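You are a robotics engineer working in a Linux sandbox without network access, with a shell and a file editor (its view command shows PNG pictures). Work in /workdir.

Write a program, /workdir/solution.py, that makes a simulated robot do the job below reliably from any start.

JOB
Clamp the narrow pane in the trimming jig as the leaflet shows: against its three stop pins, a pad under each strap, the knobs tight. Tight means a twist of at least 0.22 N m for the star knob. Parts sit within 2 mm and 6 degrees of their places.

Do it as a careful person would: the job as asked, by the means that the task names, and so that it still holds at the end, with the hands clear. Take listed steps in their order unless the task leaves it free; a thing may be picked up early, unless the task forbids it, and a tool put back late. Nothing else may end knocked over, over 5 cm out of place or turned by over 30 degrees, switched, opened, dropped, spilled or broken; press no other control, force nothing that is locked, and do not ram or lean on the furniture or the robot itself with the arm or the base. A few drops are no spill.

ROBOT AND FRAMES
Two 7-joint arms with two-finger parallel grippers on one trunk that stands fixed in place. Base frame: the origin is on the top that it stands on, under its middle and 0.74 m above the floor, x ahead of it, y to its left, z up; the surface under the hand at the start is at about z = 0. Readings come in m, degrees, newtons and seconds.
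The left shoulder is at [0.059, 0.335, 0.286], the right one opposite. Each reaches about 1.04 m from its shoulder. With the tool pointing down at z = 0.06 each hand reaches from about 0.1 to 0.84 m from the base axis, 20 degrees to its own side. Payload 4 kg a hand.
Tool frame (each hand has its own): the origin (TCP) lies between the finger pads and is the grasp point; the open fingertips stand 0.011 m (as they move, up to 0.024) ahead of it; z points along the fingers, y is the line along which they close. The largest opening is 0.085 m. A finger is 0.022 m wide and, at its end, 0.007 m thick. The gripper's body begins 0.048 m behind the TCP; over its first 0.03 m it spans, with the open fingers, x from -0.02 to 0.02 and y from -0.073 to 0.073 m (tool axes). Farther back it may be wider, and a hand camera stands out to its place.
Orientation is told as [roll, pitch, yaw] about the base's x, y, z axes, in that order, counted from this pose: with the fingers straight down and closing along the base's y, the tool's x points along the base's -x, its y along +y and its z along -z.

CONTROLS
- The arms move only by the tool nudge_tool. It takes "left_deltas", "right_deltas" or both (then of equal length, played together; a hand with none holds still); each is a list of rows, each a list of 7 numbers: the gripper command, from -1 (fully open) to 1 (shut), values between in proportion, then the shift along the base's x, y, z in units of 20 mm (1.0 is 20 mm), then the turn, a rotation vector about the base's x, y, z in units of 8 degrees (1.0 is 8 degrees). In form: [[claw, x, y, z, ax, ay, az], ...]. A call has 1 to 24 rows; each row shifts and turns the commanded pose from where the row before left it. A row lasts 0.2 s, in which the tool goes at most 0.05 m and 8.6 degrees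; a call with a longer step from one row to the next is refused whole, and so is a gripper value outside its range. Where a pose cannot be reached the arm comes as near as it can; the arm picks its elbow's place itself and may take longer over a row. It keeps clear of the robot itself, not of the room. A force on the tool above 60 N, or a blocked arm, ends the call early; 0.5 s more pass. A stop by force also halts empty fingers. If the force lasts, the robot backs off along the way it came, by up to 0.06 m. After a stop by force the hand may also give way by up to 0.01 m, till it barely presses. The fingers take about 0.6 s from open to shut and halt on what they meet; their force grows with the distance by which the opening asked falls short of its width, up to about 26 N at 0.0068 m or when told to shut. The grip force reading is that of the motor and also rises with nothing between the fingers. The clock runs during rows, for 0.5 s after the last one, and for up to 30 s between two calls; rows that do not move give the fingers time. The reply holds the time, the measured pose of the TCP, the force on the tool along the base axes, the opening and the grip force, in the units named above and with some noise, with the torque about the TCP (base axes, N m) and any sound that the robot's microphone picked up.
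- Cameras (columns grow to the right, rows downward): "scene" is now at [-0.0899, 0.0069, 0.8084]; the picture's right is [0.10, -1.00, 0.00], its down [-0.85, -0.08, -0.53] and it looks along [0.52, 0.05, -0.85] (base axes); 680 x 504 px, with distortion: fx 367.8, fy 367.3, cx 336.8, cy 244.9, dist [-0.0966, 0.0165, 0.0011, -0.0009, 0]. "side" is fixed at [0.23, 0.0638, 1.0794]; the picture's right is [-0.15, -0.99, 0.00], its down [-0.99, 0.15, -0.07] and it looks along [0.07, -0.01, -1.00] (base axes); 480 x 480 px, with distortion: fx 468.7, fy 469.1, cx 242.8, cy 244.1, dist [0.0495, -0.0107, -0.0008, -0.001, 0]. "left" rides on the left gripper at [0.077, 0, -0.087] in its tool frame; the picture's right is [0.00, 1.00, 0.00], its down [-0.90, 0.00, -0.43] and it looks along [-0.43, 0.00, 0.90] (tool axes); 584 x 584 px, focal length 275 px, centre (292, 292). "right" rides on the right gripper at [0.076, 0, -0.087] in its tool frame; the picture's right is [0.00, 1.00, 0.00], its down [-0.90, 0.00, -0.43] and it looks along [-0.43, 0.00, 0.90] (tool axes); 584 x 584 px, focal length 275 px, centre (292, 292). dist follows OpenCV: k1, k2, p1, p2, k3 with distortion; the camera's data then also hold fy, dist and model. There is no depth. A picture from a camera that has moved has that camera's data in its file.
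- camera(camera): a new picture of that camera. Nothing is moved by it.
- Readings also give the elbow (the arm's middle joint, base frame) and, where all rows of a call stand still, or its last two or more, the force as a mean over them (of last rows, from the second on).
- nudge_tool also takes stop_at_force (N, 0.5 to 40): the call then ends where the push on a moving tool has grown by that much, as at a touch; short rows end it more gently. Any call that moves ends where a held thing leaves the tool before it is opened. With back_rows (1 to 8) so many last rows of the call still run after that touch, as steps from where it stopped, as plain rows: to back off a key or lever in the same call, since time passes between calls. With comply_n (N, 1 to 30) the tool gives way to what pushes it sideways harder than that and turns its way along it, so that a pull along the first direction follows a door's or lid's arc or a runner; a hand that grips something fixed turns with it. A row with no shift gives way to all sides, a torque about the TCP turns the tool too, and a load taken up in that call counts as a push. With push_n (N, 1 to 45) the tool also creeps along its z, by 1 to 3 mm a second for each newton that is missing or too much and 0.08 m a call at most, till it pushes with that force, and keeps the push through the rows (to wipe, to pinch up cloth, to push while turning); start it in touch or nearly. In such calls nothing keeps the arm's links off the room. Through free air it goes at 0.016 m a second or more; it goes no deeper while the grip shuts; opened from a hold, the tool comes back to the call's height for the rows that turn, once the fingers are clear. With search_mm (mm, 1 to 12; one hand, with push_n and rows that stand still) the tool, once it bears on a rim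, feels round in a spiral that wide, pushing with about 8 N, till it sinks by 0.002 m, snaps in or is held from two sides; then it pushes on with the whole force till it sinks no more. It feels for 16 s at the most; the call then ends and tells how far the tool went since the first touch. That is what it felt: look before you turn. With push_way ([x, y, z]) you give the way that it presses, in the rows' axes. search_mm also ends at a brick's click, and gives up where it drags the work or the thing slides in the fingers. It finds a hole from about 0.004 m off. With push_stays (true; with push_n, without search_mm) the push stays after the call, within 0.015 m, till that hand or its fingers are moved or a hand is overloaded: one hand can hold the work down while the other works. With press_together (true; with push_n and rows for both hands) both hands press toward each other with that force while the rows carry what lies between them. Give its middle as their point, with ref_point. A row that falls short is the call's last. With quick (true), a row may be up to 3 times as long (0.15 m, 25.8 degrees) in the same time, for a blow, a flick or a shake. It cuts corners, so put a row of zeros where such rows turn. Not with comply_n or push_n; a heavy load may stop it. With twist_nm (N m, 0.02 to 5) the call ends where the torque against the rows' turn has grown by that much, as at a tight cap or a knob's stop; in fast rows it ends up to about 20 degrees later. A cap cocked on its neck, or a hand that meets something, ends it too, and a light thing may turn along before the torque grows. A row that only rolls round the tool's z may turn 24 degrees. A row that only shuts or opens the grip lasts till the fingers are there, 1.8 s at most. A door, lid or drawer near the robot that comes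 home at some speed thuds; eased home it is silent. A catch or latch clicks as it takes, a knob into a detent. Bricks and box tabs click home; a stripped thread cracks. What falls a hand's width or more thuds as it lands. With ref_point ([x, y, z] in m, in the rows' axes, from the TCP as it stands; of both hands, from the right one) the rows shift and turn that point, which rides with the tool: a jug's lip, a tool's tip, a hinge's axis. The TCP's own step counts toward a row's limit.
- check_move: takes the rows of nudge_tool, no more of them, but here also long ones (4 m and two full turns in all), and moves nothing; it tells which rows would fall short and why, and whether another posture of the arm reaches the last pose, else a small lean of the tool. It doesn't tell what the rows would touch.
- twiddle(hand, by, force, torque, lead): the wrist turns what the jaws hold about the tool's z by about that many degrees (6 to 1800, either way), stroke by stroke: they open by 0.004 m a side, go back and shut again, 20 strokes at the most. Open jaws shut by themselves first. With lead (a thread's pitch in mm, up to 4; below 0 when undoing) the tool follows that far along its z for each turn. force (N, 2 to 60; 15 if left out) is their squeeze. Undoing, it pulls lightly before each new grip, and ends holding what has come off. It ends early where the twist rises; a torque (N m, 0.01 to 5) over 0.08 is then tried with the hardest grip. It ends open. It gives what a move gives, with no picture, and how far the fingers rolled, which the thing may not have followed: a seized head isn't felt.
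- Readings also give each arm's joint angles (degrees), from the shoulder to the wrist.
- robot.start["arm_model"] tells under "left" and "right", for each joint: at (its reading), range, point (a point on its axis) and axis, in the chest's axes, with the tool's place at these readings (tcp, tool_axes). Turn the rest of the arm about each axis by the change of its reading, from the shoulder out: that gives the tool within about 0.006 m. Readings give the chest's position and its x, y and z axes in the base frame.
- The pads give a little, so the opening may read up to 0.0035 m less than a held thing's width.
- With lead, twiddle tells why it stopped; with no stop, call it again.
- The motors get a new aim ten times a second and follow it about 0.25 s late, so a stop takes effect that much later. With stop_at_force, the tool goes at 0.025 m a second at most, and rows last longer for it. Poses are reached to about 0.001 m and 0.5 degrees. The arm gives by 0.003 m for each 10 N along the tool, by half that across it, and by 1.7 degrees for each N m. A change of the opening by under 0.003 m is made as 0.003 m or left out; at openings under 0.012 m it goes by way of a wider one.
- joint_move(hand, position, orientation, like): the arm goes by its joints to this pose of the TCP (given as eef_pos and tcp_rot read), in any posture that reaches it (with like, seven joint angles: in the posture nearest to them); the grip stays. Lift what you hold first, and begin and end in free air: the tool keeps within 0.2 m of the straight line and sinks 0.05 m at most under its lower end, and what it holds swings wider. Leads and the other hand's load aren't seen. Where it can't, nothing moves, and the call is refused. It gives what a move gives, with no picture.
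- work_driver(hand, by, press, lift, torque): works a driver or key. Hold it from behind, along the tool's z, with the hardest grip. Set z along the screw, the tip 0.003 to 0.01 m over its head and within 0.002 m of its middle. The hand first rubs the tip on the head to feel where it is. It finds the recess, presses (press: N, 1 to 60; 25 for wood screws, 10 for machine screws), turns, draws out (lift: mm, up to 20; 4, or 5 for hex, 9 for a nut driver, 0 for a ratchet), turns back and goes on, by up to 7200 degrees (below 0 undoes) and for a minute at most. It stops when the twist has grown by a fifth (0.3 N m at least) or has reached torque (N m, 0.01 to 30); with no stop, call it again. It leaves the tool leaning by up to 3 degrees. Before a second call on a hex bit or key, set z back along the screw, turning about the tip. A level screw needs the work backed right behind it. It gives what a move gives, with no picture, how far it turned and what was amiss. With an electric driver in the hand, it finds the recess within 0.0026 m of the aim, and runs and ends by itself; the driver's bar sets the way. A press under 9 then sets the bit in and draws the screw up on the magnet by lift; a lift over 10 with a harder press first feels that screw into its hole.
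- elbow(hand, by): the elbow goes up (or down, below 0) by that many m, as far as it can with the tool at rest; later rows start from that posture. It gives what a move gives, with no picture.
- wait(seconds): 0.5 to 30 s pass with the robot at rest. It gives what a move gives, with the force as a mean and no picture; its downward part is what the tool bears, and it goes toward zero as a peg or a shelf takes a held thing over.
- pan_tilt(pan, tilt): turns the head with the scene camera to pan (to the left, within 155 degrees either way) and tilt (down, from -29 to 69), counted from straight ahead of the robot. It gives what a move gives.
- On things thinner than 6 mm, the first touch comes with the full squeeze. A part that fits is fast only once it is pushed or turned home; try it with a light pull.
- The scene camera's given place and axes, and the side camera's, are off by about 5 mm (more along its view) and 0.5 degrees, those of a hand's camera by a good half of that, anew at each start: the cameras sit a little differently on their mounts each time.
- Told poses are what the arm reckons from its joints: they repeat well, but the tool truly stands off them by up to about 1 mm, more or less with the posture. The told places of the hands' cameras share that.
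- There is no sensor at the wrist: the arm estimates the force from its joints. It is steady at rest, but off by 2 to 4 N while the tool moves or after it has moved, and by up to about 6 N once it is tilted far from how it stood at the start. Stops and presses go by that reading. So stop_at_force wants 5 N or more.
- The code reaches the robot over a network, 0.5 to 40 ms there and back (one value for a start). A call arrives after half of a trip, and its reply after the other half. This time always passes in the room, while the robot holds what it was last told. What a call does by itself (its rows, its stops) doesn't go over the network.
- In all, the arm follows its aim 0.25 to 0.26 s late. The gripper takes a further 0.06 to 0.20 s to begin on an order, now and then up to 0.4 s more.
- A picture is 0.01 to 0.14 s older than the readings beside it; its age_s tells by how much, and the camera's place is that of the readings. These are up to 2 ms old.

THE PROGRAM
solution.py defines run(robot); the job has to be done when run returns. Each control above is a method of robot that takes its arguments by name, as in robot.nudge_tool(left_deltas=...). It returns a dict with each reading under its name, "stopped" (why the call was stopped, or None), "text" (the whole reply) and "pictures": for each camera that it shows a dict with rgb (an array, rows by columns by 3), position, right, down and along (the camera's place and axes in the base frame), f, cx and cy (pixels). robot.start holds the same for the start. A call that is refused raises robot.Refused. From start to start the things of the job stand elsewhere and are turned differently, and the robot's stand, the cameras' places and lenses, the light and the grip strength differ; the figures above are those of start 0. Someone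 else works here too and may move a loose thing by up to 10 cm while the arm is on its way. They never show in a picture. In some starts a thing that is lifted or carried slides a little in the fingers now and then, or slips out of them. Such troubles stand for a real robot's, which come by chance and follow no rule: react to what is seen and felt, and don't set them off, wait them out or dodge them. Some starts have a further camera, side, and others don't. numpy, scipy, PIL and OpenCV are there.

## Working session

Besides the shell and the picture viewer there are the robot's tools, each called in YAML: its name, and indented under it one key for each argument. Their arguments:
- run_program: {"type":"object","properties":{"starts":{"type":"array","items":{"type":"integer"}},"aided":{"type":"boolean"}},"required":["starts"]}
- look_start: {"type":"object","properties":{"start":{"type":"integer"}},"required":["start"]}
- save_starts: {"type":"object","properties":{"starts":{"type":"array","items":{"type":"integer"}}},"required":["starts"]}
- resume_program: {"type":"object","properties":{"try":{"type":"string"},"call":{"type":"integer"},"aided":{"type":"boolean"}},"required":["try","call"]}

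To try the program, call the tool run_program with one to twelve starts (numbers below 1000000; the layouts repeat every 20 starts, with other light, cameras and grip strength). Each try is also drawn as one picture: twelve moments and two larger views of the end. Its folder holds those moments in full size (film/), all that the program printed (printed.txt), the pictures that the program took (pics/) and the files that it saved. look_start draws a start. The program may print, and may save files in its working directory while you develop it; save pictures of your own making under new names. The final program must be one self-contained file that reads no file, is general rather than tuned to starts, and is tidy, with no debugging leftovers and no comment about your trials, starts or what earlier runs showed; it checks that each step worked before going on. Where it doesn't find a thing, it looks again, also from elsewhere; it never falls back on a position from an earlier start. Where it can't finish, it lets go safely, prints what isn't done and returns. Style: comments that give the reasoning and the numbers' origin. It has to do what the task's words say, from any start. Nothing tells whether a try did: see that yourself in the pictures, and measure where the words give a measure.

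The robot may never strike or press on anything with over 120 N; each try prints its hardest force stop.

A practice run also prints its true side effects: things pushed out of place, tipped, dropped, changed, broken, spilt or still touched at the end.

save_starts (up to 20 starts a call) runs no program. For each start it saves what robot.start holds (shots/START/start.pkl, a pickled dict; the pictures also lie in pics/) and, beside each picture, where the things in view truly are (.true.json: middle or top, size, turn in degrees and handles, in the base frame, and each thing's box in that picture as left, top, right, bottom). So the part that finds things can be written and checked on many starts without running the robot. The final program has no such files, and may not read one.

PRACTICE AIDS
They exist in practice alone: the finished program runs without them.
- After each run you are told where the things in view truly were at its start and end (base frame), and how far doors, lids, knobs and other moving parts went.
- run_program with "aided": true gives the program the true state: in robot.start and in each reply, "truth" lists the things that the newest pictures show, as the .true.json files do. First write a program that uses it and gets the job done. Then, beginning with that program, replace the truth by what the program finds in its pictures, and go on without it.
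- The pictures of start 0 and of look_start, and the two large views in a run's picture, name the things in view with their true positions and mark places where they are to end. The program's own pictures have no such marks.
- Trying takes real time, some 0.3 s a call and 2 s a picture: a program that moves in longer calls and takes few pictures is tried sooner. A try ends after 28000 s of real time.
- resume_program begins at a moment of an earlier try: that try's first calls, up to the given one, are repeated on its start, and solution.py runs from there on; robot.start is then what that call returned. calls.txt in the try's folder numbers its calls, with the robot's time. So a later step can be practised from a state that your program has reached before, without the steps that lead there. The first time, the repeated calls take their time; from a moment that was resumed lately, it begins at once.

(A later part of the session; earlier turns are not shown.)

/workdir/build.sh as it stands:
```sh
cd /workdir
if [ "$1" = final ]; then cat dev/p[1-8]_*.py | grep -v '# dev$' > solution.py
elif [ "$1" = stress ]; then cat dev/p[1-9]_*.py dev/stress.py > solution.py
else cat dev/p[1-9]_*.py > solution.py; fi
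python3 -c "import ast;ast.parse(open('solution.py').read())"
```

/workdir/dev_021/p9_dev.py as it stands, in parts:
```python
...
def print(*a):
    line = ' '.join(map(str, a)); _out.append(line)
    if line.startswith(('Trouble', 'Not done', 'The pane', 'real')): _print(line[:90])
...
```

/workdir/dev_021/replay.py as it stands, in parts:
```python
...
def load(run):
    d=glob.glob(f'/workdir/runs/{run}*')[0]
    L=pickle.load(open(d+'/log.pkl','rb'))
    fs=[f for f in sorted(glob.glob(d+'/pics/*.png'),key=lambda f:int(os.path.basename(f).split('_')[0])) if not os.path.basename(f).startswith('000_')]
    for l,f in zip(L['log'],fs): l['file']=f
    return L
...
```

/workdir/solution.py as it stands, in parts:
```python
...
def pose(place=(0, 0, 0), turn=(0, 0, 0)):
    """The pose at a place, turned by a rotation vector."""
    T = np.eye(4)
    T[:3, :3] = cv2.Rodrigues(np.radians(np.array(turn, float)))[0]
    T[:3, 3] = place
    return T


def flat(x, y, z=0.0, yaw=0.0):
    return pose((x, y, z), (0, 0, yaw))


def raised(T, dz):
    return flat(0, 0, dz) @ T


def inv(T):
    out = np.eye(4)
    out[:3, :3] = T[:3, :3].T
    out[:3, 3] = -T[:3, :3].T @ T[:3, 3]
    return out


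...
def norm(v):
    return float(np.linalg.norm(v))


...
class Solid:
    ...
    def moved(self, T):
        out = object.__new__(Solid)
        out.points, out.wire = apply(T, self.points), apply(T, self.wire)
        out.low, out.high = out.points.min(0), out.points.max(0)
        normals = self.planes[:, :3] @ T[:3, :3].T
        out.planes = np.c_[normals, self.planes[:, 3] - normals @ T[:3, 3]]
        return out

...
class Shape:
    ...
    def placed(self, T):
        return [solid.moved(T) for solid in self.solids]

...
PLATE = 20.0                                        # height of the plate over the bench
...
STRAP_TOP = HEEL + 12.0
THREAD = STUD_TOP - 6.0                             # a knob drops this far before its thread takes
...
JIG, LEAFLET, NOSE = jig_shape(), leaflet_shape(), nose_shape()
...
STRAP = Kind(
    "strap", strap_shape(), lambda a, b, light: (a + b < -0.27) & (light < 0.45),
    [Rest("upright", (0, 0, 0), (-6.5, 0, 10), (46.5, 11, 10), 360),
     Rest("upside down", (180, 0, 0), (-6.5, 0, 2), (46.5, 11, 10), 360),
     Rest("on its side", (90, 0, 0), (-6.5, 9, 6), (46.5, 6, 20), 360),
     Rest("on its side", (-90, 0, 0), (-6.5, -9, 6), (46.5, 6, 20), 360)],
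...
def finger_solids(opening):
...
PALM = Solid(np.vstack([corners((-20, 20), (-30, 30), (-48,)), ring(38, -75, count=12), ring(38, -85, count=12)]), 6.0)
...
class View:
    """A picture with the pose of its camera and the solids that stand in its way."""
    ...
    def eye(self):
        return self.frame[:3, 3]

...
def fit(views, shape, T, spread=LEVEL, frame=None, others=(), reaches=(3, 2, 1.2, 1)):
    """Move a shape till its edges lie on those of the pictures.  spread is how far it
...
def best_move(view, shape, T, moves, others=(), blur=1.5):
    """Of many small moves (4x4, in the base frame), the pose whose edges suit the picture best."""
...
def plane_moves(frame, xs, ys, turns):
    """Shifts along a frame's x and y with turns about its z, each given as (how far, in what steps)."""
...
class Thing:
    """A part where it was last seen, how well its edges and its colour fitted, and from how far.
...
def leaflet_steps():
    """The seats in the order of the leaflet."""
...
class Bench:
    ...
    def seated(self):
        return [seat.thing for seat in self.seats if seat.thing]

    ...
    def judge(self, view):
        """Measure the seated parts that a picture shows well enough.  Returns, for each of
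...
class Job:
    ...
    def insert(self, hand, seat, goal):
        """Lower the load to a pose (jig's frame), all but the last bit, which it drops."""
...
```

run_program:
  starts: [62,63,64,65,66,67,68,76,81,92,97,118]

```text
start 62: the program ran to its end; ended at 996 s after 420 calls; force stops 0; side effects: none; picture: runs/022_start62/film.png
truly, at the start (base frame, m): stop pin middle [0.328, 0.415, 0.017], turned -137.0 degrees; stop pin middle [0.512, 0.236, 0.017], turned 70.0 degrees; stop pin middle [0.425, 0.184, 0.017], turned -83.0 degrees; narrow framed pane middle [0.186, 0.257, 0.005], turned 64.0 degrees; plywood pad middle [0.179, -0.129, 0.006], turned -104.0 degrees; short clamp strap middle [0.37, -0.218, 0.006], turned 96.0 degrees; plywood pad middle [0.21, -0.229, 0.006], turned -9.0 degrees; short clamp strap middle [0.26, -0.299, 0.006], turned -65.0 degrees; star knob middle [0.3, -0.457, 0.011], turned 108.0 degrees; star knob middle [0.443, -0.353, 0.011], turned -54.0 degrees; pin block middle [0.405, 0.27, 0.01], turned -90.0 degrees; leaflet middle [0.609, -0.068, 0.133], turned -97.0 degrees; masking tape middle [0.715, 0.48, 0.013], turned -90.0 degrees
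truly, at the end (base frame, m): stop pin middle [0.355, 0.084, 0.023], turned 163.0 degrees; stop pin middle [0.319, 0.05, 0.023], turned 41.0 degrees; stop pin middle [0.318, -0.05, 0.023], turned -113.0 degrees; narrow framed pane middle [0.355, 0.0, 0.025], turned 90.0 degrees; plywood pad middle [0.354, -0.045, 0.034], turned -90.0 degrees; short clamp strap middle [0.392, -0.045, 0.046], turned -90.0 degrees; plywood pad middle [0.355, 0.044, 0.034], turned -90.0 degrees; short clamp strap middle [0.392, 0.044, 0.046], turned -90.0 degrees; star knob middle [0.399, 0.045, 0.063], turned 149.0 degrees; star knob middle [0.399, -0.045, 0.063], turned -30.0 degrees
The pane is clamped.

start 63: the program ran to its end; ended at 1068 s after 445 calls; force stops 0; side effects: none; picture: runs/022_start63/film.png
truly, at the start (base frame, m): stop pin middle [0.333, 0.309, 0.017], turned 121.0 degrees; stop pin middle [0.581, 0.191, 0.017], turned 97.0 degrees; stop pin middle [0.508, 0.125, 0.017], turned -28.0 degrees; narrow framed pane middle [0.267, 0.246, 0.005], turned -88.0 degrees; plywood pad middle [0.203, -0.042, 0.006], turned 37.0 degrees; short clamp strap middle [0.436, -0.19, 0.006], turned 101.0 degrees; plywood pad middle [0.209, -0.186, 0.006], turned -93.0 degrees; short clamp strap middle [0.321, -0.273, 0.006], turned -40.0 degrees; star knob middle [0.179, -0.321, 0.011], turned 1.0 degrees; star knob middle [0.452, -0.336, 0.011], turned -145.0 degrees; pin block middle [0.405, 0.27, 0.01], turned -90.0 degrees; leaflet middle [0.678, -0.124, 0.133], turned -81.0 degrees; tape measure middle [0.725, -0.48, 0.033], turned -115.0 degrees
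truly, at the end (base frame, m): stop pin middle [0.355, 0.084, 0.023], turned 119.0 degrees; stop pin middle [0.318, 0.05, 0.023], turned 69.0 degrees; stop pin middle [0.318, -0.05, 0.023], turned -61.0 degrees; narrow framed pane middle [0.355, 0.001, 0.025], turned -90.0 degrees; plywood pad middle [0.355, -0.045, 0.034], turned 90.0 degrees; short clamp strap middle [0.393, -0.045, 0.046], turned -90.0 degrees; plywood pad middle [0.355, 0.045, 0.034], turned -90.0 degrees; short clamp strap middle [0.392, 0.045, 0.046], turned -90.0 degrees; star knob middle [0.399, -0.045, 0.063], turned -2.0 degrees; star knob middle [0.399, 0.045, 0.063], turned -125.0 degrees
Trouble: the pane slipped out of the right hand.
The pane is clamped.

start 64: the program ran to its end; ended at 1799 s after 771 calls; force stops 0; side effects: none; picture: runs/022_start64/film.png
truly, at the start (base frame, m): stop pin middle [0.489, 0.353, 0.017], turned 87.0 degrees; stop pin middle [0.48, 0.219, 0.017], turned 86.0 degrees; stop pin middle [0.42, 0.162, 0.009], turned -175.0 degrees; narrow framed pane middle [0.276, 0.31, 0.005], turned -84.0 degrees; plywood pad middle [0.217, -0.059, 0.006], turned -28.0 degrees; short clamp strap middle [0.339, -0.195, 0.006], turned -67.0 degrees; plywood pad middle [0.31, -0.285, 0.006], turned 109.0 degrees; short clamp strap middle [0.473, -0.201, 0.006], turned -83.0 degrees; star knob middle [0.216, -0.216, 0.011], turned 149.0 degrees; star knob middle [0.381, -0.281, 0.011], turned 31.0 degrees; pin block middle [0.405, 0.27, 0.01], turned -90.0 degrees; leaflet middle [0.678, 0.079, 0.133], turned -85.0 degrees
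truly, at the end (base frame, m): stop pin middle [0.318, 0.05, 0.023], turned 27.0 degrees; stop pin middle [0.318, -0.05, 0.023], turned -11.0 degrees; stop pin middle [0.355, 0.084, 0.023], turned -19.0 degrees; narrow framed pane middle [0.355, 0.0, 0.025], turned -90.0 degrees; plywood pad middle [0.354, -0.046, 0.034], turned -89.0 degrees; short clamp strap middle [0.393, -0.044, 0.046], turned -90.0 degrees; plywood pad middle [0.355, 0.044, 0.034], turned 90.0 degrees; short clamp strap middle [0.393, 0.045, 0.046], turned -90.0 degrees; star knob middle [0.399, 0.045, 0.063], turned 142.0 degrees; star knob middle [0.399, -0.045, 0.063], turned -2.0 degrees
Trouble: the stop pin slipped out of the left hand.
Trouble: the pad isn't where it seemed to be.
Trouble: the stop pin isn't where it seemed to be.
Trouble: the stop pin slipped out of the left hand.
Trouble: the pane slipped out of the left hand.
Trouble: the strap slipped out of the left hand.
The pane is clamped.

start 65: the program ran to its end; ended at 1063 s after 459 calls; force stops 0; side effects: none; picture: runs/022_start65/film.png
truly, at the start (base frame, m): stop pin middle [0.492, 0.18, 0.017], turned -166.0 degrees; stop pin middle [0.493, 0.125, 0.017], turned -27.0 degrees; stop pin middle [0.479, -0.041, 0.017], turned -53.0 degrees; narrow framed pane middle [0.259, 0.076, 0.005], turned 70.0 degrees; plywood pad middle [0.218, -0.347, 0.006], turned 155.0 degrees; short clamp strap middle [0.509, -0.349, 0.006], turned 80.0 degrees; plywood pad middle [0.364, -0.476, 0.006], turned -162.0 degrees; short clamp strap middle [0.443, -0.42, 0.006], turned -80.0 degrees; star knob middle [0.199, -0.577, 0.011], turned -34.0 degrees; star knob middle [0.421, -0.552, 0.011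], turned 4.0 degrees; tape measure middle [0.725, -0.63, 0.033], turned -115.0 degrees; leaflet middle [0.659, -0.066, 0.133], turned -79.0 degrees; pin block middle [0.405, 0.12, 0.01], turned -90.0 degrees
truly, at the end (base frame, m): stop pin middle [0.318, -0.2, 0.023], turned 165.0 degrees; stop pin middle [0.355, -0.066, 0.023], turned -59.0 degrees; stop pin middle [0.318, -0.1, 0.023], turned -79.0 degrees; narrow framed pane middle [0.354, -0.15, 0.025], turned 90.0 degrees; plywood pad middle [0.355, -0.105, 0.034], turned -90.0 degrees; short clamp strap middle [0.393, -0.195, 0.046], turned -90.0 degrees; plywood pad middle [0.355, -0.195, 0.034], turned -91.0 degrees; short clamp strap middle [0.393, -0.104, 0.046], turned -90.0 degrees; star knob middle [0.399, -0.195, 0.063], turned -2.0 degrees; star knob middle [0.399, -0.105, 0.063], turned 28.0 degrees
Trouble: the pad isn't where it seemed to be.
The pane is clamped.

start 66: the program ran to its end; ended at 1065 s after 430 calls; force stops 0; side effects: none; picture: runs/022_start66/film.png
truly, at the start (base frame, m): stop pin middle [0.574, 0.444, 0.017], turned 127.0 degrees; stop pin middle [0.493, 0.337, 0.017], turned -22.0 degrees; stop pin middle [0.548, 0.271, 0.017], turned 0.0 degrees; narrow framed pane middle [0.273, 0.361, 0.005], turned 117.0 degrees; plywood pad middle [0.195, -0.03, 0.006], turned 28.0 degrees; short clamp strap middle [0.415, -0.067, 0.006], turned -56.0 degrees; plywood pad middle [0.287, -0.072, 0.006], turned -84.0 degrees; short clamp strap middle [0.335, -0.185, 0.006], turned -69.0 degrees; star knob middle [0.112, -0.238, 0.011], turned 45.0 degrees; star knob middle [0.256, -0.268, 0.011], turned 79.0 degrees; pin block middle [0.405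, 0.37, 0.01], turned -90.0 degrees; leaflet middle [0.628, 0.008, 0.133], turned -100.0 degrees; masking tape middle [0.715, 0.58, 0.013], turned -90.0 degrees
truly, at the end (base frame, m): stop pin middle [0.318, 0.05, 0.023], turned 66.0 degrees; stop pin middle [0.355, 0.185, 0.023], turned -56.0 degrees; stop pin middle [0.318, 0.15, 0.023], turned -33.0 degrees; narrow framed pane middle [0.355, 0.1, 0.025], turned 90.0 degrees; plywood pad middle [0.356, 0.146, 0.034], turned 90.0 degrees; short clamp strap middle [0.392, 0.055, 0.046], turned -90.0 degrees; plywood pad middle [0.355, 0.055, 0.034], turned -90.0 degrees; short clamp strap middle [0.392, 0.145, 0.046], turned -90.0 degrees; star knob middle [0.399, 0.055, 0.063], turned 32.0 degrees; star knob middle [0.399, 0.145, 0.063], turned 89.0 degrees
Trouble: the pad isn't where it seemed to be.
Trouble: the strap slipped out of the left hand.
The pane is clamped.

start 67: the program ran to its end; ended at 1181 s after 473 calls; force stops 0; side effects: none; picture: runs/022_start67/film.png
truly, at the start (base frame, m): stop pin middle [0.344, 0.385, 0.017], turned 165.0 degrees; stop pin middle [0.361, 0.298, 0.017], turned -101.0 degrees; stop pin middle [0.489, 0.114, 0.023], turned -92.0 degrees; narrow framed pane middle [0.174, 0.254, 0.005], turned -69.0 degrees; plywood pad middle [0.144, -0.029, 0.006], turned 171.0 degrees; short clamp strap middle [0.397, -0.205, 0.006], turned -45.0 degrees; plywood pad middle [0.288, -0.234, 0.006], turned -7.0 degrees; short clamp strap middle [0.418, -0.323, 0.006], turned 61.0 degrees; star knob middle [0.186, -0.392, 0.011], turned -139.0 degrees; star knob middle [0.459, -0.44, 0.011], turned 1.0 degrees; pin block middle [0.491,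 0.164, 0.01], turned -92.0 degrees; leaflet middle [0.636, 0.017, 0.133], turned -92.0 degrees
truly, at the end (base frame, m): stop pin middle [0.319, -0.05, 0.023], turned 107.0 degrees; stop pin middle [0.355, 0.084, 0.023], turned -131.0 degrees; stop pin middle [0.318, 0.05, 0.023], turned -162.0 degrees; narrow framed pane middle [0.355, 0.0, 0.025], turned -90.0 degrees; plywood pad middle [0.355, 0.045, 0.034], turned 90.0 degrees; short clamp strap middle [0.393, 0.044, 0.046], turned -90.0 degrees; plywood pad middle [0.355, -0.045, 0.034], turned 90.0 degrees; short clamp strap middle [0.393, -0.046, 0.046], turned -90.0 degrees; star knob middle [0.399, -0.045, 0.063], turned 149.0 degrees; star knob middle [0.399, 0.045, 0.063], turned 18.0 degrees
Trouble: the stop pin slipped out of the left hand.
Trouble: the stop pin slipped out of the right hand.
The pane is clamped.

start 68: the program ran to its end; ended at 1130 s after 473 calls; force stops 0; side effects: none; picture: runs/022_start68/film.png
truly, at the start (base frame, m): stop pin middle [0.268, 0.037, 0.017], turned -120.0 degrees; stop pin middle [0.259, 0.118, 0.017], turned -124.0 degrees; stop pin middle [0.442, 0.073, 0.017], turned 52.0 degrees; narrow framed pane middle [0.152, 0.072, 0.005], turned -47.0 degrees; plywood pad middle [0.138, -0.29, 0.006], turned -177.0 degrees; short clamp strap middle [0.373, -0.403, 0.006], turned 1.0 degrees; plywood pad middle [0.16, -0.422, 0.006], turned -23.0 degrees; short clamp strap middle [0.47, -0.527, 0.006], turned 179.0 degrees; star knob middle [0.261, -0.633, 0.011], turned 106.0 degrees; star knob middle [0.358, -0.558, 0.011], turned 171.0 degrees; leaflet middle [0.6, -0.222, 0.133], turned -93.0 degrees; pin block middle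 [0.355, 0.07, 0.01], turned -90.0 degrees
truly, at the end (base frame, m): stop pin middle [0.268, -0.15, 0.023], turned -120.0 degrees; stop pin middle [0.305, -0.116, 0.023], turned -153.0 degrees; stop pin middle [0.268, -0.25, 0.023], turned 25.0 degrees; narrow framed pane middle [0.304, -0.2, 0.025], turned -90.0 degrees; plywood pad middle [0.305, -0.155, 0.034], turned -91.0 degrees; short clamp strap middle [0.342, -0.246, 0.046], turned -90.0 degrees; plywood pad middle [0.304, -0.245, 0.034], turned 90.0 degrees; short clamp strap middle [0.342, -0.155, 0.046], turned -90.0 degrees; star knob middle [0.349, -0.245, 0.063], turned 139.0 degrees; star knob middle [0.349, -0.155, 0.063], turned -152.0 degrees
The pane is clamped.

start 76: the program ran to its end; ended at 1049 s after 436 calls; force stops 0; side effects: none; picture: runs/022_start76/film.png
truly, at the start (base frame, m): stop pin middle [0.334, 0.252, 0.017], turned -57.0 degrees; stop pin middle [0.491, 0.27, 0.017], turned -134.0 degrees; stop pin middle [0.502, 0.052, 0.017], turned 141.0 degrees; narrow framed pane middle [0.2, 0.174, 0.005], turned -77.0 degrees; plywood pad middle [0.233, -0.115, 0.006], turned 7.0 degrees; short clamp strap middle [0.387, -0.192, 0.006], turned -95.0 degrees; plywood pad middle [0.069, -0.107, 0.006], turned 38.0 degrees; short clamp strap middle [0.375, -0.141, 0.006], turned -93.0 degrees; star knob middle [0.335, -0.247, 0.011], turned -63.0 degrees; star knob middle [0.401, -0.412, 0.011], turned -113.0 degrees; pin block middle [0.405, 0.27, 0.01], turned -90.0 degrees; leaflet middle [0.667, 0.04, 0.133], turned -83.0 degrees
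truly, at the end (base frame, m): stop pin middle [0.319, -0.05, 0.023], turned -58.0 degrees; stop pin middle [0.318, 0.05, 0.023], turned -164.0 degrees; stop pin middle [0.355, 0.085, 0.023], turned 140.0 degrees; narrow framed pane middle [0.354, 0.001, 0.025], turned -90.0 degrees; plywood pad middle [0.354, -0.045, 0.034], turned 90.0 degrees; short clamp strap middle [0.393, 0.045, 0.046], turned -90.0 degrees; plywood pad middle [0.354, 0.045, 0.034], turned 90.0 degrees; short clamp strap middle [0.392, -0.045, 0.046], turned -90.0 degrees; star knob middle [0.399, 0.045, 0.063], turned -100.0 degrees; star knob middle [0.399, -0.045, 0.063], turned -92.0 degrees
The pane is clamped.

start 81: the program ran to its end; ended at 1237 s after 446 calls; force stops 0; side effects: none; picture: runs/022_start81/film.png
truly, at the start (base frame, m): stop pin middle [0.285, 0.277, 0.017], turned -149.0 degrees; stop pin middle [0.423, 0.266, 0.017], turned -134.0 degrees; stop pin middle [0.466, 0.204, 0.017], turned -169.0 degrees; narrow framed pane middle [0.099, 0.165, 0.005], turned 33.0 degrees; plywood pad middle [0.141, 0.051, 0.006], turned 128.0 degrees; short clamp strap middle [0.388, -0.186, 0.006], turned -61.0 degrees; plywood pad middle [0.132, -0.185, 0.006], turned 59.0 degrees; short clamp strap middle [0.269, -0.158, 0.006], turned 54.0 degrees; star knob middle [0.17, -0.313, 0.011], turned -134.0 degrees; star knob middle [0.306, -0.369, 0.011], turned -79.0 degrees; leaflet middle [0.568, -0.04, 0.133], turned -95.0 degrees; tape measure middle [0.675, -0.43, 0.033], turned -115.0 degrees; pin block middle [0.355, 0.32, 0.01], turned -90.0 degrees
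truly, at the end (base frame, m): stop pin middle [0.305, 0.135, 0.023], turned -151.0 degrees; stop pin middle [0.269, 0.1, 0.023], turned -102.0 degrees; stop pin middle [0.269, 0.0, 0.023], turned -139.0 degrees; narrow framed pane middle [0.305, 0.051, 0.025], turned 90.0 degrees; plywood pad middle [0.306, 0.004, 0.034], turned 90.0 degrees; short clamp strap middle [0.343, 0.094, 0.046], turned -90.0 degrees; plywood pad middle [0.305, 0.095, 0.034], turned -90.0 degrees; short clamp strap middle [0.342, 0.005, 0.046], turned -90.0 degrees; star knob middle [0.349, 0.005, 0.063], turned 173.0 degrees; star knob middle [0.349, 0.095, 0.063], turned 136.0 degrees
Not done: right pad.

start 92: the program ran to its end; ended at 991 s after 419 calls; force stops 0; side effects: none; picture: runs/022_start92/film.png
truly, at the start (base frame, m): stop pin middle [0.567, 0.281, 0.017], turned -41.0 degrees; stop pin middle [0.396, 0.278, 0.023], turned -100.0 degrees; stop pin middle [0.492, 0.244, 0.017], turned -160.0 degrees; narrow framed pane middle [0.264, 0.254, 0.005], turned -61.0 degrees; plywood pad middle [0.221, -0.111, 0.006], turned 159.0 degrees; short clamp strap middle [0.37, -0.195, 0.006], turned -6.0 degrees; plywood pad middle [0.21, -0.308, 0.006], turned -165.0 degrees; short clamp strap middle [0.286, -0.221, 0.006], turned -101.0 degrees; star knob middle [0.233, -0.377, 0.011], turned -34.0 degrees; star knob middle [0.408, -0.342, 0.011], turned -82.0 degrees; leaflet middle [0.64, -0.039, 0.133], turned -107.0 degrees; pin block middle [0.396, 0.278, 0.01], turned -100.0 degrees; tape measure middle [0.725, -0.48, 0.033], turned -115.0 degrees
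truly, at the end (base frame, m): stop pin middle [0.355, 0.084, 0.023], turned -70.0 degrees; stop pin middle [0.319, 0.05, 0.023], turned -130.0 degrees; stop pin middle [0.319, -0.05, 0.023], turned 138.0 degrees; narrow framed pane middle [0.355, 0.0, 0.025], turned -90.0 degrees; plywood pad middle [0.355, 0.044, 0.034], turned 90.0 degrees; short clamp strap middle [0.393, 0.044, 0.046], turned -90.0 degrees; plywood pad middle [0.354, -0.045, 0.034], turned -90.0 degrees; short clamp strap middle [0.392, -0.046, 0.046], turned -90.0 degrees; star knob middle [0.399, 0.045, 0.063], turned -61.0 degrees; star knob middle [0.399, -0.045, 0.063], turned -90.0 degrees
The pane is clamped.

start 97: the program ran to its end; ended at 1074 s after 442 calls; force stops 0; side effects: none; picture: runs/022_start97/film.png
truly, at the start (base frame, m): stop pin middle [0.512, 0.227, 0.017], turned 61.0 degrees; stop pin middle [0.317, 0.109, 0.017], turned -150.0 degrees; stop pin middle [0.507, 0.044, 0.017], turned -150.0 degrees; narrow framed pane middle [0.159, 0.02, 0.005], turned -75.0 degrees; plywood pad middle [0.187, -0.192, 0.006], turned -96.0 degrees; short clamp strap middle [0.397, -0.288, 0.006], turned -149.0 degrees; plywood pad middle [0.26, -0.357, 0.006], turned 157.0 degrees; short clamp strap middle [0.476, -0.294, 0.006], turned 16.0 degrees; star knob middle [0.189, -0.322, 0.011], turned -101.0 degrees; star knob middle [0.268, -0.457, 0.011], turned 120.0 degrees; leaflet middle [0.657, -0.096, 0.133], turned -85.0 degrees; pin block middle [0.405, 0.17, 0.01], turned -90.0 degrees
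truly, at the end (base frame, m): stop pin middle [0.318, -0.05, 0.023], turned 29.0 degrees; stop pin middle [0.355, -0.015, 0.023], turned -150.0 degrees; stop pin middle [0.318, -0.15, 0.023], turned -178.0 degrees; narrow framed pane middle [0.355, -0.099, 0.025], turned 90.0 degrees; plywood pad middle [0.355, -0.145, 0.034], turned -90.0 degrees; short clamp strap middle [0.392, -0.055, 0.046], turned -90.0 degrees; plywood pad middle [0.355, -0.054, 0.034], turned 90.0 degrees; short clamp strap middle [0.392, -0.145, 0.046], turned -90.0 degrees; star knob middle [0.399, -0.055, 0.063], turned -123.0 degrees; star knob middle [0.399, -0.145, 0.063], turned 85.0 degrees
The pane is clamped.

start 118: the program ran to its end; ended at 1039 s after 427 calls; force stops 0; side effects: none; picture: runs/022_start118/film.png
truly, at the start (base frame, m): stop pin middle [0.581, 0.34, 0.017], turned 45.0 degrees; stop pin middle [0.39, 0.406, 0.023], turned -98.0 degrees; stop pin middle [0.329, 0.311, 0.017], turned -129.0 degrees; narrow framed pane middle [0.232, 0.238, 0.005], turned -118.0 degrees; plywood pad middle [0.178, 0.028, 0.006], turned -54.0 degrees; short clamp strap middle [0.404, -0.12, 0.006], turned -102.0 degrees; plywood pad middle [0.198, -0.127, 0.006], turned -144.0 degrees; short clamp strap middle [0.433, -0.209, 0.006], turned -132.0 degrees; star knob middle [0.105, -0.218, 0.011], turned 179.0 degrees; star knob middle [0.283, -0.321, 0.011], turned -151.0 degrees; pin block middle [0.39, 0.406, 0.01], turned -98.0 degrees; leaflet middle [0.598, -0.024, 0.133], turned -92.0 degrees; masking tape middle [0.715, 0.58, 0.013], turned -90.0 degrees
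truly, at the end (base frame, m): stop pin middle [0.355, 0.185, 0.023], turned 12.0 degrees; stop pin middle [0.318, 0.05, 0.023], turned -157.0 degrees; stop pin middle [0.318, 0.15, 0.023], turned -130.0 degrees; narrow framed pane middle [0.354, 0.101, 0.025], turned -90.0 degrees; plywood pad middle [0.354, 0.145, 0.034], turned -90.0 degrees; short clamp strap middle [0.393, 0.145, 0.046], turned -90.0 degrees; plywood pad middle [0.355, 0.055, 0.034], turned -90.0 degrees; short clamp strap middle [0.393, 0.055, 0.046], turned -90.0 degrees; star knob middle [0.399, 0.145, 0.063], turned -155.0 degrees; star knob middle [0.399, 0.055, 0.063], turned -153.0 degrees; pin block middle [0.389, 0.406, 0.01], turned -98.0 degrees
The pane is clamped.
```

```bash
cd /workdir; ls runs/022_start81 runs/022_start81/pics | tail -40; tail -75 runs/022_start81/calls.txt | cut -c1-200; cat runs/022_start81/printed.txt
```

```text
381_left.json
381_left.png
383_left.json
383_left.png
390_left.json
390_left.png
393_left.json
393_left.png
400_left.json
400_left.png
407_left.json
407_left.png
411_left.json
411_left.png
418_left.json
418_left.png
428_left.json
428_left.png
436_left.json
436_left.png
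445_left.json
445_left.png
453_left.json
453_left.png
457_left.json
457_left.png
464_left.json
464_left.png
472_left.json
472_left.png
478_left.json
478_left.png
482_left.json
482_left.png
486_left.json
486_left.png
489_left.json
489_left.png
492_left.json
492_left.png
372 826.1 s camera
373 828.4 s nudge_tool
374 829.4 s nudge_tool
375 830.3 s nudge_tool
376 831.3 s nudge_tool
377 894.5 s twiddle
378 895.4 s nudge_tool
379 902.8 s joint_move
380 903.6 s nudge_tool
381 903.6 s camera
382 906.0 s nudge_tool
383 939.9 s twiddle
384 940.9 s nudge_tool
385 947.0 s joint_move
386 953.1 s joint_move
387 953.9 s nudge_tool
388 953.9 s camera
389 956.4 s nudge_tool
390 957.3 s nudge_tool
391 958.3 s nudge_tool
392 1000.4 s twiddle
393 1001.4 s nudge_tool
394 1013.4 s joint_move
395 1014.1 s nudge_tool
396 1014.2 s camera
397 1016.7 s nudge_tool
398 1017.6 s nudge_tool
399 1018.6 s nudge_tool
400 1031.8 s twiddle
401 1032.8 s nudge_tool
402 1034.0 s joint_move
403 1034.8 s nudge_tool
404 1034.8 s camera
405 1036.4 s nudge_tool
406 1037.9 s joint_move
407 1038.7 s nudge_tool
408 1038.7 s camera
409 1041.1 s nudge_tool
410 1083.2 s twiddle
411 1084.2 s nudge_tool
412 1090.1 s joint_move
413 1090.9 s nudge_tool
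414 1090.9 s camera
415 1093.4 s nudge_tool
416 1132.7 s twiddle
417 1133.6 s nudge_tool
418 1140.0 s joint_move
419 1146.5 s joint_move
420 1147.3 s nudge_tool
421 1147.3 s camera
422 1149.9 s nudge_tool
423 1185.7 s twiddle
424 1186.7 s nudge_tool
425 1192.8 s joint_move
426 1193.5 s nudge_tool
427 1193.6 s camera
428 1195.1 s nudge_tool
429 1203.6 s joint_move
430 1204.8 s nudge_tool
431 1204.8 s camera
432 1212.2 s joint_move
433 1212.9 s nudge_tool
434 1213.0 s camera
435 1215.5 s joint_move
436 1216.3 s nudge_tool
437 1216.3 s camera
438 1223.3 s joint_move
439 1224.1 s nudge_tool
440 1224.2 s camera
441 1225.8 s nudge_tool
442 1228.0 s joint_move
443 1230.5 s joint_move
444 1234.0 s joint_move
445 1236.4 s joint_move
446 1237.4 s nudge_tool
Not done: right pad.
```

View /workdir/runs/022_start81/film.png

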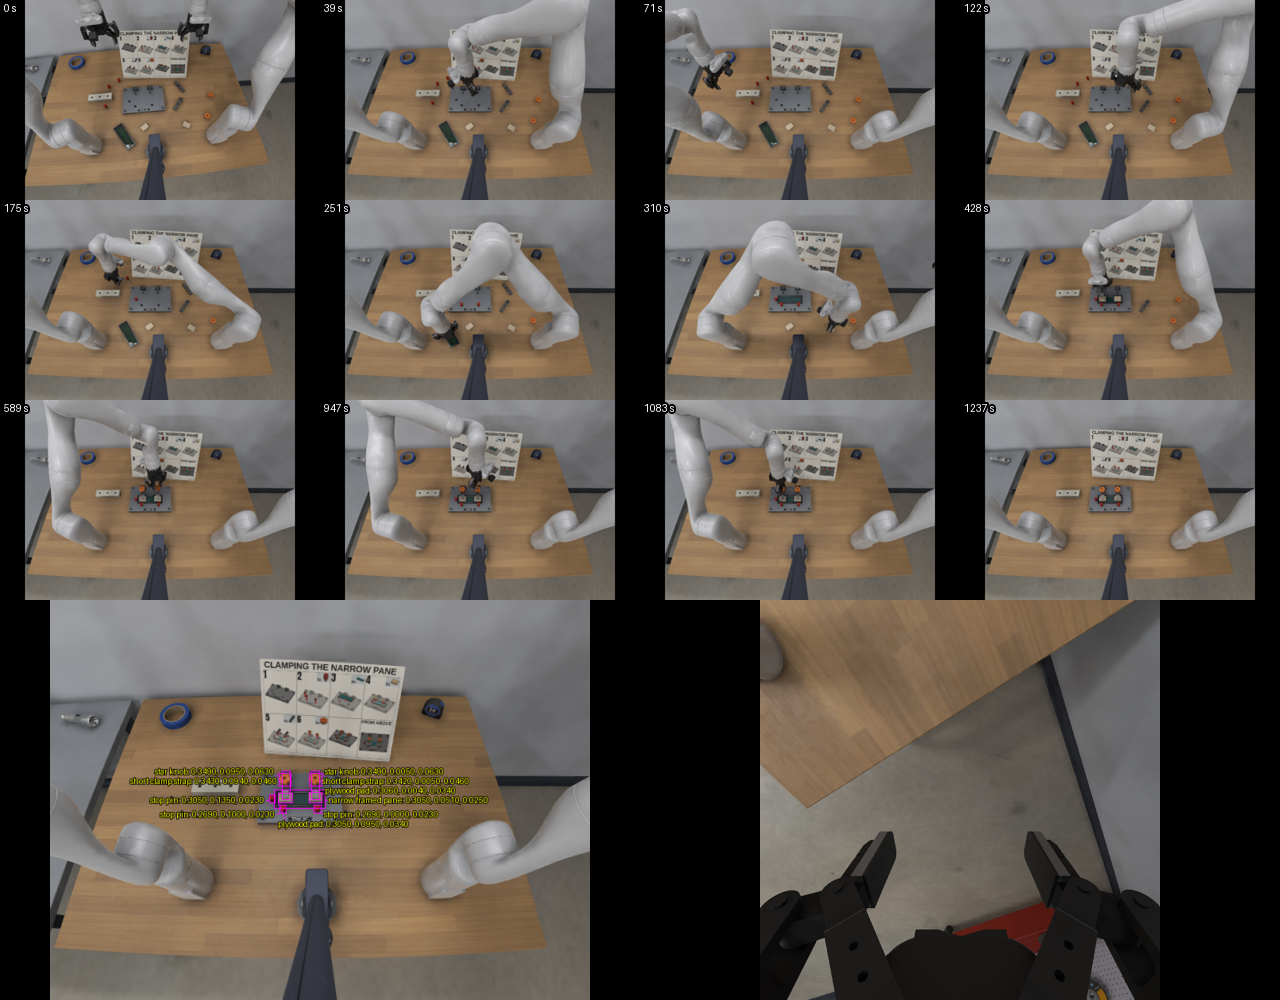

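```bash
cd /workdir; cat > dev/t_measure.py <<'E'
import sys,json,glob,cv2,numpy as np
sys.path.insert(0,'/workdir')
from solution import *
np.set_printoptions(suppress=True,linewidth=200)
run_,X,Y,first=sys.argv[1],float(sys.argv[2]),float(sys.argv[3]),int(sys.argv[4])
seats=leaflet_steps()
for f in sorted(glob.glob('runs/%s/pics/*_left.json'%run_)+glob.glob('runs/%s/pics/*_right.json'%run_)):
    if int(f.split('/')[-1][:3])<first: continue
    d=json.load(open(f)); d['rgb']=cv2.imread(f[:-4]+'png')[:,:,::-1]
    v=View(d)
    J=flat(X,Y,PLATE)
    if norm(v.eye[:2]-J[:2,3])>200: continue
    tool=v.frame@inv(pose((77,0,-87))@np.block([[np.array([[0,1,0],[-.903,0,-.43],[-.43,0,.903]]).T,np.zeros((3,1))],[np.zeros((1,3)),np.ones((1,1))]]))
    v.blockers=[s.moved(tool) for s in finger_solids(85)+[PALM]]
    parts=[s for st in seats[:6] for s in st.kind.shape.placed(J@st.pose)]
    J,_=best_move(v,JIG,J,plane_moves(J,(6,1),(6,1),(1,.5)),parts)
    J,q=fit([v],JIG,J,(4,4,4,.5,.5,.5),others=parts,reaches=(4,3,2,1.2,1))
    out=[]
    for st in seats[3:6]:
        oth=[s for o in seats[:8] if o is not st and (o.kind is not STRAP or int(f.split('/')[-1][:3])>int(sys.argv[5])) for s in o.kind.shape.placed(J@o.pose)]+JIG.placed(J)
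        T,qq=fit([v],st.kind.shape,J@st.pose,(2,2,0,0,0,6),J@st.pose,others=oth,reaches=(3,2,1.2,1))
        l=inv(J@st.pose)@T
        out.append('%s %s q%.2f'%(st.name,l[:2,3].round(1),qq) if qq>.55 else st.name+' -')
    print(f.split('/')[-1],v.eye.round(),'jig q%.2f'%q,' | '.join(out))
E
python3 dev/t_measure.py 022_start81 305 50 200 270; grep -n "" runs/022_start81/calls.txt | sed -n 1,3p
```

```text
213_left.json [305.  11. 200.] jig q0.81 pane [0.1 0.7] q0.78 | left pad [ 3.  -1.8] q0.56 | right pad -
215_left.json [305.  12. 149.] jig q0.78 pane [0.1 0.9] q0.63 | left pad - | right pad -
221_left.json [304.  11. 220.] jig q0.87 pane [0.  0.7] q0.91 | left pad [-0.3  0.5] q0.94 | right pad -
235_right.json [126.  40. 223.] jig q0.25 pane - | left pad - | right pad -
238_right.json [126.  40. 168.] jig q0.08 pane - | left pad - | right pad -
244_right.json [127.  40. 202.] jig q0.14 pane - | left pad - | right pad -
248_right.json [287.   6. 230.] jig q0.80 pane [0.  0.6] q0.65 | left pad [-0.2  0.6] q0.95 | right pad -
251_right.json [286.   6. 245.] jig q0.78 pane [0.  0.4] q0.57 | left pad [-0.1  0.5] q0.94 | right pad -
254_right.json [294.   6. 228.] jig q0.85 pane [0.  0.8] q0.72 | left pad [-0.2  0.8] q0.96 | right pad -
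256_right.json [294.   6. 178.] jig q0.64 pane [0.1 0.1] q0.75 | left pad [0.1 0.5] q0.93 | right pad [ 0.9 -0.3] q0.64
262_right.json [294.   5. 248.] jig q0.85 pane [0.1 0.6] q0.89 | left pad [-0.2  0.6] q0.93 | right pad [-0.  -0.3] q0.95
279_right.json [270.  95. 199.] jig q0.70 pane [-0.   0.9] q0.81 | left pad [-0.2  0.5] q0.89 | right pad [-0.  -0.6] q0.90
281_right.json [270.  95. 188.] jig q0.71 pane [-0.1  1. ] q0.79 | left pad [-0.1  0.5] q0.91 | right pad [-0.1 -0.6] q0.89
293_right.json [270.  95. 221.] jig q0.84 pane [-0.1  0.9] q0.85 | left pad [-0.2  0.4] q0.94 | right pad [-0.3 -0.6] q0.86
319_left.json [270.   6. 199.] jig q0.60 pane [-0.   0.5] q0.77 | left pad [-0.1  0.6] q0.92 | right pad [-0.1 -0.5] q0.78
321_left.json [270.   6. 188.] jig q0.61 pane [-0.   0.7] q0.75 | left pad [-0.2  0.8] q0.77 | right pad [-0.2 -0.3] q0.82
327_left.json [270.   6. 221.] jig q0.74 pane [-0.1  0.5] q0.81 | left pad [-0.3  0.6] q0.73 | right pad [-1.3 -0.5] q0.70
349_left.json [300.  96. 223.] jig q0.58 pane [0.  0.9] q0.90 | left pad [-0.3  0.4] q0.90 | right pad [-0.4 -0.6] q0.94
351_left.json [300.  95. 238.] jig q0.62 pane [-0.   0.9] q0.91 | left pad [-0.4  0.4] q0.88 | right pad [-0.4 -0.6] q0.93
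354_left.json [294.  96. 220.] jig q0.57 pane [-0.1  0.7] q0.84 | left pad [-0.3  0.2] q0.92 | right pad [-0.4 -0.8] q0.94
356_left.json [294.  96. 209.] jig q0.59 pane [-0.   0.7] q0.86 | left pad [-0.2  0.2] q0.92 | right pad [-0.3 -0.8] q0.95
362_left.json [294.  96. 236.] jig q0.62 pane [-0.1  0.8] q0.87 | left pad [-0.2  0.4] q0.93 | right pad [-0.3 -0.7] q0.94
381_left.json [434.  56. 184.] jig q0.65 pane - | left pad [-0.9  0.4] q0.60 | right pad [-0.7 -0.4] q0.61
383_left.json [434.  56. 172.] jig q0.66 pane - | left pad - | right pad -
390_left.json [434.  55. 198.] jig q0.71 pane - | left pad [-0.8  0.4] q0.72 | right pad [-0.8 -0.5] q0.72
393_left.json [424. 112. 209.] jig q0.69 pane [0.1 0.3] q0.58 | left pad [-0.8  0.4] q0.74 | right pad -
400_left.json [424. 111. 209.] jig q0.70 pane [0.1 0.3] q0.59 | left pad [-0.8  0.4] q0.72 | right pad -
407_left.json [424. 112. 209.] jig q0.70 pane [0.  0.3] q0.58 | left pad [-0.8  0.4] q0.79 | right pad -
411_left.json [426.  13. 209.] jig q0.66 pane [-0.4  0.6] q0.60 | left pad [-0.7  0.5] q0.78 | right pad [-0.8 -0.3] q0.73
418_left.json [426.  13. 209.] jig q0.66 pane [-0.4  0.7] q0.59 | left pad [-0.6  0.6] q0.76 | right pad [-0.8 -0.4] q0.77
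428_left.json [425.  13. 209.] jig q0.67 pane [-0.4  0.6] q0.60 | left pad [-0.6  0.6] q0.75 | right pad [-0.8 -0.4] q0.84
436_left.json [425.  13. 209.] jig q0.66 pane [-0.4  0.6] q0.59 | left pad [-0.6  0.6] q0.75 | right pad [-0.7 -0.4] q0.80
445_left.json [426.  14. 210.] jig q0.66 pane [-0.4  0.7] q0.60 | left pad [-0.6  0.6] q0.77 | right pad [-0.5 -0.6] q0.79
453_left.json [425.  14. 210.] jig q0.66 pane [-0.4  0.7] q0.60 | left pad [-0.6  0.6] q0.75 | right pad [-0.4 -0.6] q0.79
457_left.json [424. 111. 210.] jig q0.70 pane [0.1 0.3] q0.60 | left pad [-0.7  0.4] q0.79 | right pad -
464_left.json [424. 112. 209.] jig q0.70 pane [0.1 0.3] q0.61 | left pad [-0.6  0.3] q0.84 | right pad -
472_left.json [424. 112. 210.] jig q0.70 pane [0.2 0.2] q0.60 | left pad [-0.6  0.2] q0.86 | right pad -
478_left.json [425. 111. 209.] jig q0.69 pane [0.2 0.3] q0.61 | left pad [-0.6  0.1] q0.84 | right pad -
482_left.json [250.  21. 232.] jig q0.67 pane [0.  0.7] q0.69 | left pad [-0.1  0.1] q0.88 | right pad [ 0.5 -0.7] q0.86
486_left.json [382.  21. 232.] jig q0.75 pane [0.2 0.8] q0.73 | left pad [-0.5  0.1] q0.91 | right pad [ 0.2 -0.7] q0.94
489_left.json [354.  -6. 232.] jig q0.77 pane [0.4 0.7] q0.78 | left pad [-0.5  0.2] q0.95 | right pad [ 0.3 -0.9] q0.87
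492_left.json [354. 125. 232.] jig q0.72 pane [0.4 0.6] q0.80 | left pad [-0.5  0.3] q0.84 | right pad [ 0.4 -0.6] q0.93
1:1 1.0 s nudge_tool
2:2 2.4 s nudge_tool
3:3 4.5 s joint_move
```

```bash
cd /workdir; cp solution.py /tmp/final_022.py; rm -rf dev_022; cp -r dev dev_022; sh build.sh
```

```text
(no output)
```

run_program:
  starts: [81]

```text
start 81: the program ran to its end; ended at 1173 s after 463 calls; force stops 0; side effects: none; picture: runs/023_start81/film.png
truly, at the start (base frame, m): stop pin middle [0.285, 0.277, 0.017], turned -149.0 degrees; stop pin middle [0.423, 0.266, 0.017], turned -134.0 degrees; stop pin middle [0.466, 0.204, 0.017], turned -169.0 degrees; narrow framed pane middle [0.099, 0.165, 0.005], turned 33.0 degrees; plywood pad middle [0.141, 0.051, 0.006], turned 128.0 degrees; short clamp strap middle [0.388, -0.186, 0.006], turned -61.0 degrees; plywood pad middle [0.132, -0.185, 0.006], turned 59.0 degrees; short clamp strap middle [0.269, -0.158, 0.006], turned 54.0 degrees; star knob middle [0.17, -0.313, 0.011], turned -134.0 degrees; star knob middle [0.306, -0.369, 0.011], turned -79.0 degrees; leaflet middle [0.568, -0.04, 0.133], turned -95.0 degrees; tape measure middle [0.675, -0.43, 0.033], turned -115.0 degrees; pin block middle [0.355, 0.32, 0.01], turned -90.0 degrees
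truly, at the end (base frame, m): stop pin middle [0.268, 0.0, 0.023], turned -3.0 degrees; stop pin middle [0.268, 0.1, 0.023], turned -104.0 degrees; stop pin middle [0.305, 0.135, 0.023], turned -139.0 degrees; narrow framed pane middle [0.304, 0.051, 0.025], turned 90.0 degrees; plywood pad middle [0.305, 0.095, 0.034], turned 90.0 degrees; short clamp strap middle [0.342, 0.095, 0.046], turned -90.0 degrees; plywood pad middle [0.305, 0.005, 0.034], turned 90.0 degrees; short clamp strap middle [0.342, 0.005, 0.046], turned -90.0 degrees; star knob middle [0.349, 0.095, 0.063], turned 174.0 degrees; star knob middle [0.349, 0.005, 0.063], turned -123.0 degrees
Trouble: the stop pin slipped out of the right hand.
The pane is clamped.
real 1120 cpu 109
```

```bash
cd /workdir; cat > dev/t_judge.py <<'E'
import sys,json,glob,cv2,numpy as np
sys.path.insert(0,'/workdir')
import solution as S
from solution import *
import builtins
S.print=builtins.print
np.set_printoptions(suppress=True,linewidth=200)
run_,X,Y=sys.argv[1],float(sys.argv[2]),float(sys.argv[3])
b=object.__new__(Bench); b.jig=flat(X,Y,PLATE); b.leaflet=None; b.seats=leaflet_steps(); b.clutter=[]; b.things=[]; b.hands=[]
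def seat_in(k,dz=0):
    st=b.seats[k]; st.thing=Thing(st.kind,st.kind.rests[0],raised(b.jig@st.aim,dz),1,0); st.good=True; st.puts=1
for k in range(6): seat_in(k)
MOUNT=pose((77,0,-87))@np.block([[np.array([[0,1,0],[-.903,0,-.43],[-.43,0,.903]]).T,np.zeros((3,1))],[np.zeros((1,3)),np.ones((1,1))]])
for item in sys.argv[4:]:
    if item[0]=='+': seat_in(int(item[1:])); continue
    if item=='down':
        for k in (8,9): seat_in(k,STRAP_TOP-THREAD); b.seats[k].height=STRAP_TOP
        continue
    f=glob.glob('runs/%s/pics/%s_*.json'%(run_,item))[0]
    d=json.load(open(f)); d['rgb']=cv2.imread(f[:-4]+'png')[:,:,::-1]
    v=View(d); tool=v.frame@inv(MOUNT)
    v.blockers=[s.moved(tool) for s in finger_solids(85)+[PALM]]
    parts=[s for t in b.seated() for s in t.solids]
    J,_=best_move(v,JIG,b.jig,plane_moves(b.jig,(6,1),(6,1),(1,.5)),parts)
    J,q=fit([v],JIG,J,(4,4,4,.5,.5,.5),others=parts,reaches=(4,3,2,1.2,1))
    M=b.jig@inv(J); v.frame=M@v.frame; v.blockers=[s.moved(M) for s in v.blockers]
    builtins.print('==',item); b.judge(v)
E
python3 dev/t_judge.py 022_start81 305 50 262 +6 293 +7 327 +8 362 +9 390 down 482 486 489 492 | grep -v "stop pin\|nose"
```

```text
== 262
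      jig [-0.01  0.01 -0.  ] -0.0 0.86
      judge pane [0.1 0.6 0. ] -0.0 q0.89 off 0.20 
      judge left pad [-0.2  0.6 -0. ] 0.2 q0.92 off 0.32 
      judge right pad [-0.  -0.3  0. ] -0.6 q0.95 off 0.17 
== 293
      jig [-0.01 -0.   -0.  ] -0.0 0.91
      judge pane [-0.1  0.9 -0. ] -0.1 q0.85 off 0.11 
      judge left pad [-0.1  0.4  0. ] -0.0 q0.94 off 0.23 
      judge right pad [-0.2 -0.6  0. ] -0.1 q0.89 off 0.30 
      judge left strap [-0.1 -0.4  0. ] -0.4 q0.75 off 0.19 
== 327
      jig [-0.01  0.   -0.  ] 0.0 0.89
      judge pane [-0.1  0.5 -0. ] -0.1 q0.81 off 0.14 
      judge left pad [-0.3  0.6  0. ] 0.5 q0.73 off 0.33 
      judge right pad [-1.3 -0.5  0. ] -0.1 q0.70 off 0.71 
      judge left strap [ 0.8 -0.2  0. ] -0.2 q0.85 off 0.43 
      judge right strap [0.3 0.1 0. ] -0.3 q0.75 off 0.14 
== 362
      jig [-0.01 -0.01  0.  ] 0.0 0.85
      judge pane [-0.1  0.8 -0. ] -0.0 q0.87 off 0.12 
      judge left pad [-0.2  0.4  0. ] -0.1 q0.93 off 0.22 
      judge right pad [-0.3 -0.7  0. ] -0.9 q0.94 off 0.38 
      judge left strap [ 0.2 -0.5  0. ] -0.2 q0.74 off 0.27 
      judge right strap [-0.4 -0.3  0. ] -0.0 q0.85 off 0.24 
      judge left star knob [-0.7 -0.1  0.6] 0.0 q0.96 off 0.34 
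== 390
      jig [0. 0. 0.] -0.0 0.84
      judge pane [ 0.1  0.7 -0. ] -0.2 q0.73 off 0.32 
      judge left pad [-0.8  0.4  0. ] 0.2 q0.87 off 0.46 
      judge right pad [-0.8 -0.5  0. ] -1.1 q0.91 off 0.47 
      judge left strap [ 0.2 -0.3  0. ] -0.0 q0.76 off 0.19 
      judge right strap [-0.1 -0.  -0. ] 0.0 q0.72 off 0.07 
      judge left star knob [ 0.9 -0.4 -0. ] 0.4 q0.86 off 0.49 
      judge right star knob [ 0.8  0.4 -0.4] 25.0 q0.68 off 0.44 
== 482
      jig [-0.   -0.02 -0.  ] 0.0 0.88
      judge pane [ 0.   0.7 -0. ] -0.1 q0.75 off 0.22 
      judge left pad [-0.1  0.1  0. ] 0.3 q0.88 off 0.08 
      judge right pad [-1.8 -0.7  0. ] -0.0 q0.73 off 0.98 NOT GOOD
      judge left strap [ 0.9 -0.6  0. ] 0.1 q0.84 off 0.56 
      judge right strap [ 0.3 -0.3 -0. ] 0.0 q0.75 off 0.20 
      judge left star knob [-0.3 -0.4 -8.2] 14.8 q0.87 off 0.24 
      judge right star knob [-0.7  0.  -7.6] -6.8 q0.92 off 0.34 
== 486
      jig [0.   0.   0.01] -0.0 0.91
      judge pane [ 0.2  0.8 -0. ] 0.1 q0.80 off 0.27 
      judge left pad [-0.5  0.1  0. ] 0.6 q0.91 off 0.23 
      judge right pad [-2.5 -0.7  0. ] -0.2 q0.78 off 1.28 NOT GOOD
      judge left strap [ 0.2 -0.6  0. ] 0.2 q0.86 off 0.33 
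      judge right strap [-0.5 -0.2 -0. ] 0.2 q0.79 off 0.28 
      judge left star knob [ 0.2 -0.6 -7.8] 16.0 q0.94 off 0.30 
      judge right star knob [ 0.4  0.2 -6.8] -7.0 q0.92 off 0.21 
== 489
      jig [0.01 0.   0.01] -0.0 0.91
      judge pane [ 0.4  0.7 -0. ] -0.1 q0.80 off 0.37 
      judge left pad [-0.5  0.2  0. ] 0.3 q0.95 off 0.26 
      judge right pad [-3.6 -0.8  0. ] -0.3 q0.74 off 1.87 NOT GOOD
      judge left strap [ 0.4 -0.5  0. ] 0.4 q0.88 off 0.31 
      judge right strap [-0.4  0.  -0. ] -0.0 q0.84 off 0.19 
      judge left star knob [ 0.  -0.6 -8.1] 15.7 q0.93 off 0.30 
      judge right star knob [ 0.1 -0.3 -6.7] -7.1 q0.92 off 0.13 
== 492
      jig [-0.   -0.    0.01] 0.0 0.89
      judge pane [ 0.4  0.6 -0. ] -0.1 q0.82 off 0.40 
      judge left pad [-0.5  0.3  0. ] 0.4 q0.84 off 0.28 
      judge right pad [-3.8 -0.5  0. ] -0.0 q0.70 off 1.91 NOT GOOD
      judge left strap [ 0.4 -0.8  0. ] 0.4 q0.78 off 0.44 
      judge right strap [-0.  -0.1 -0. ] 0.2 q0.84 off 0.07 
      judge left star knob [-0.   0.4 -7.2] 16.3 q0.94 off 0.21 
      judge right star knob [-0.   1.2 -7.3] -7.2 q0.91 off 0.60 
```

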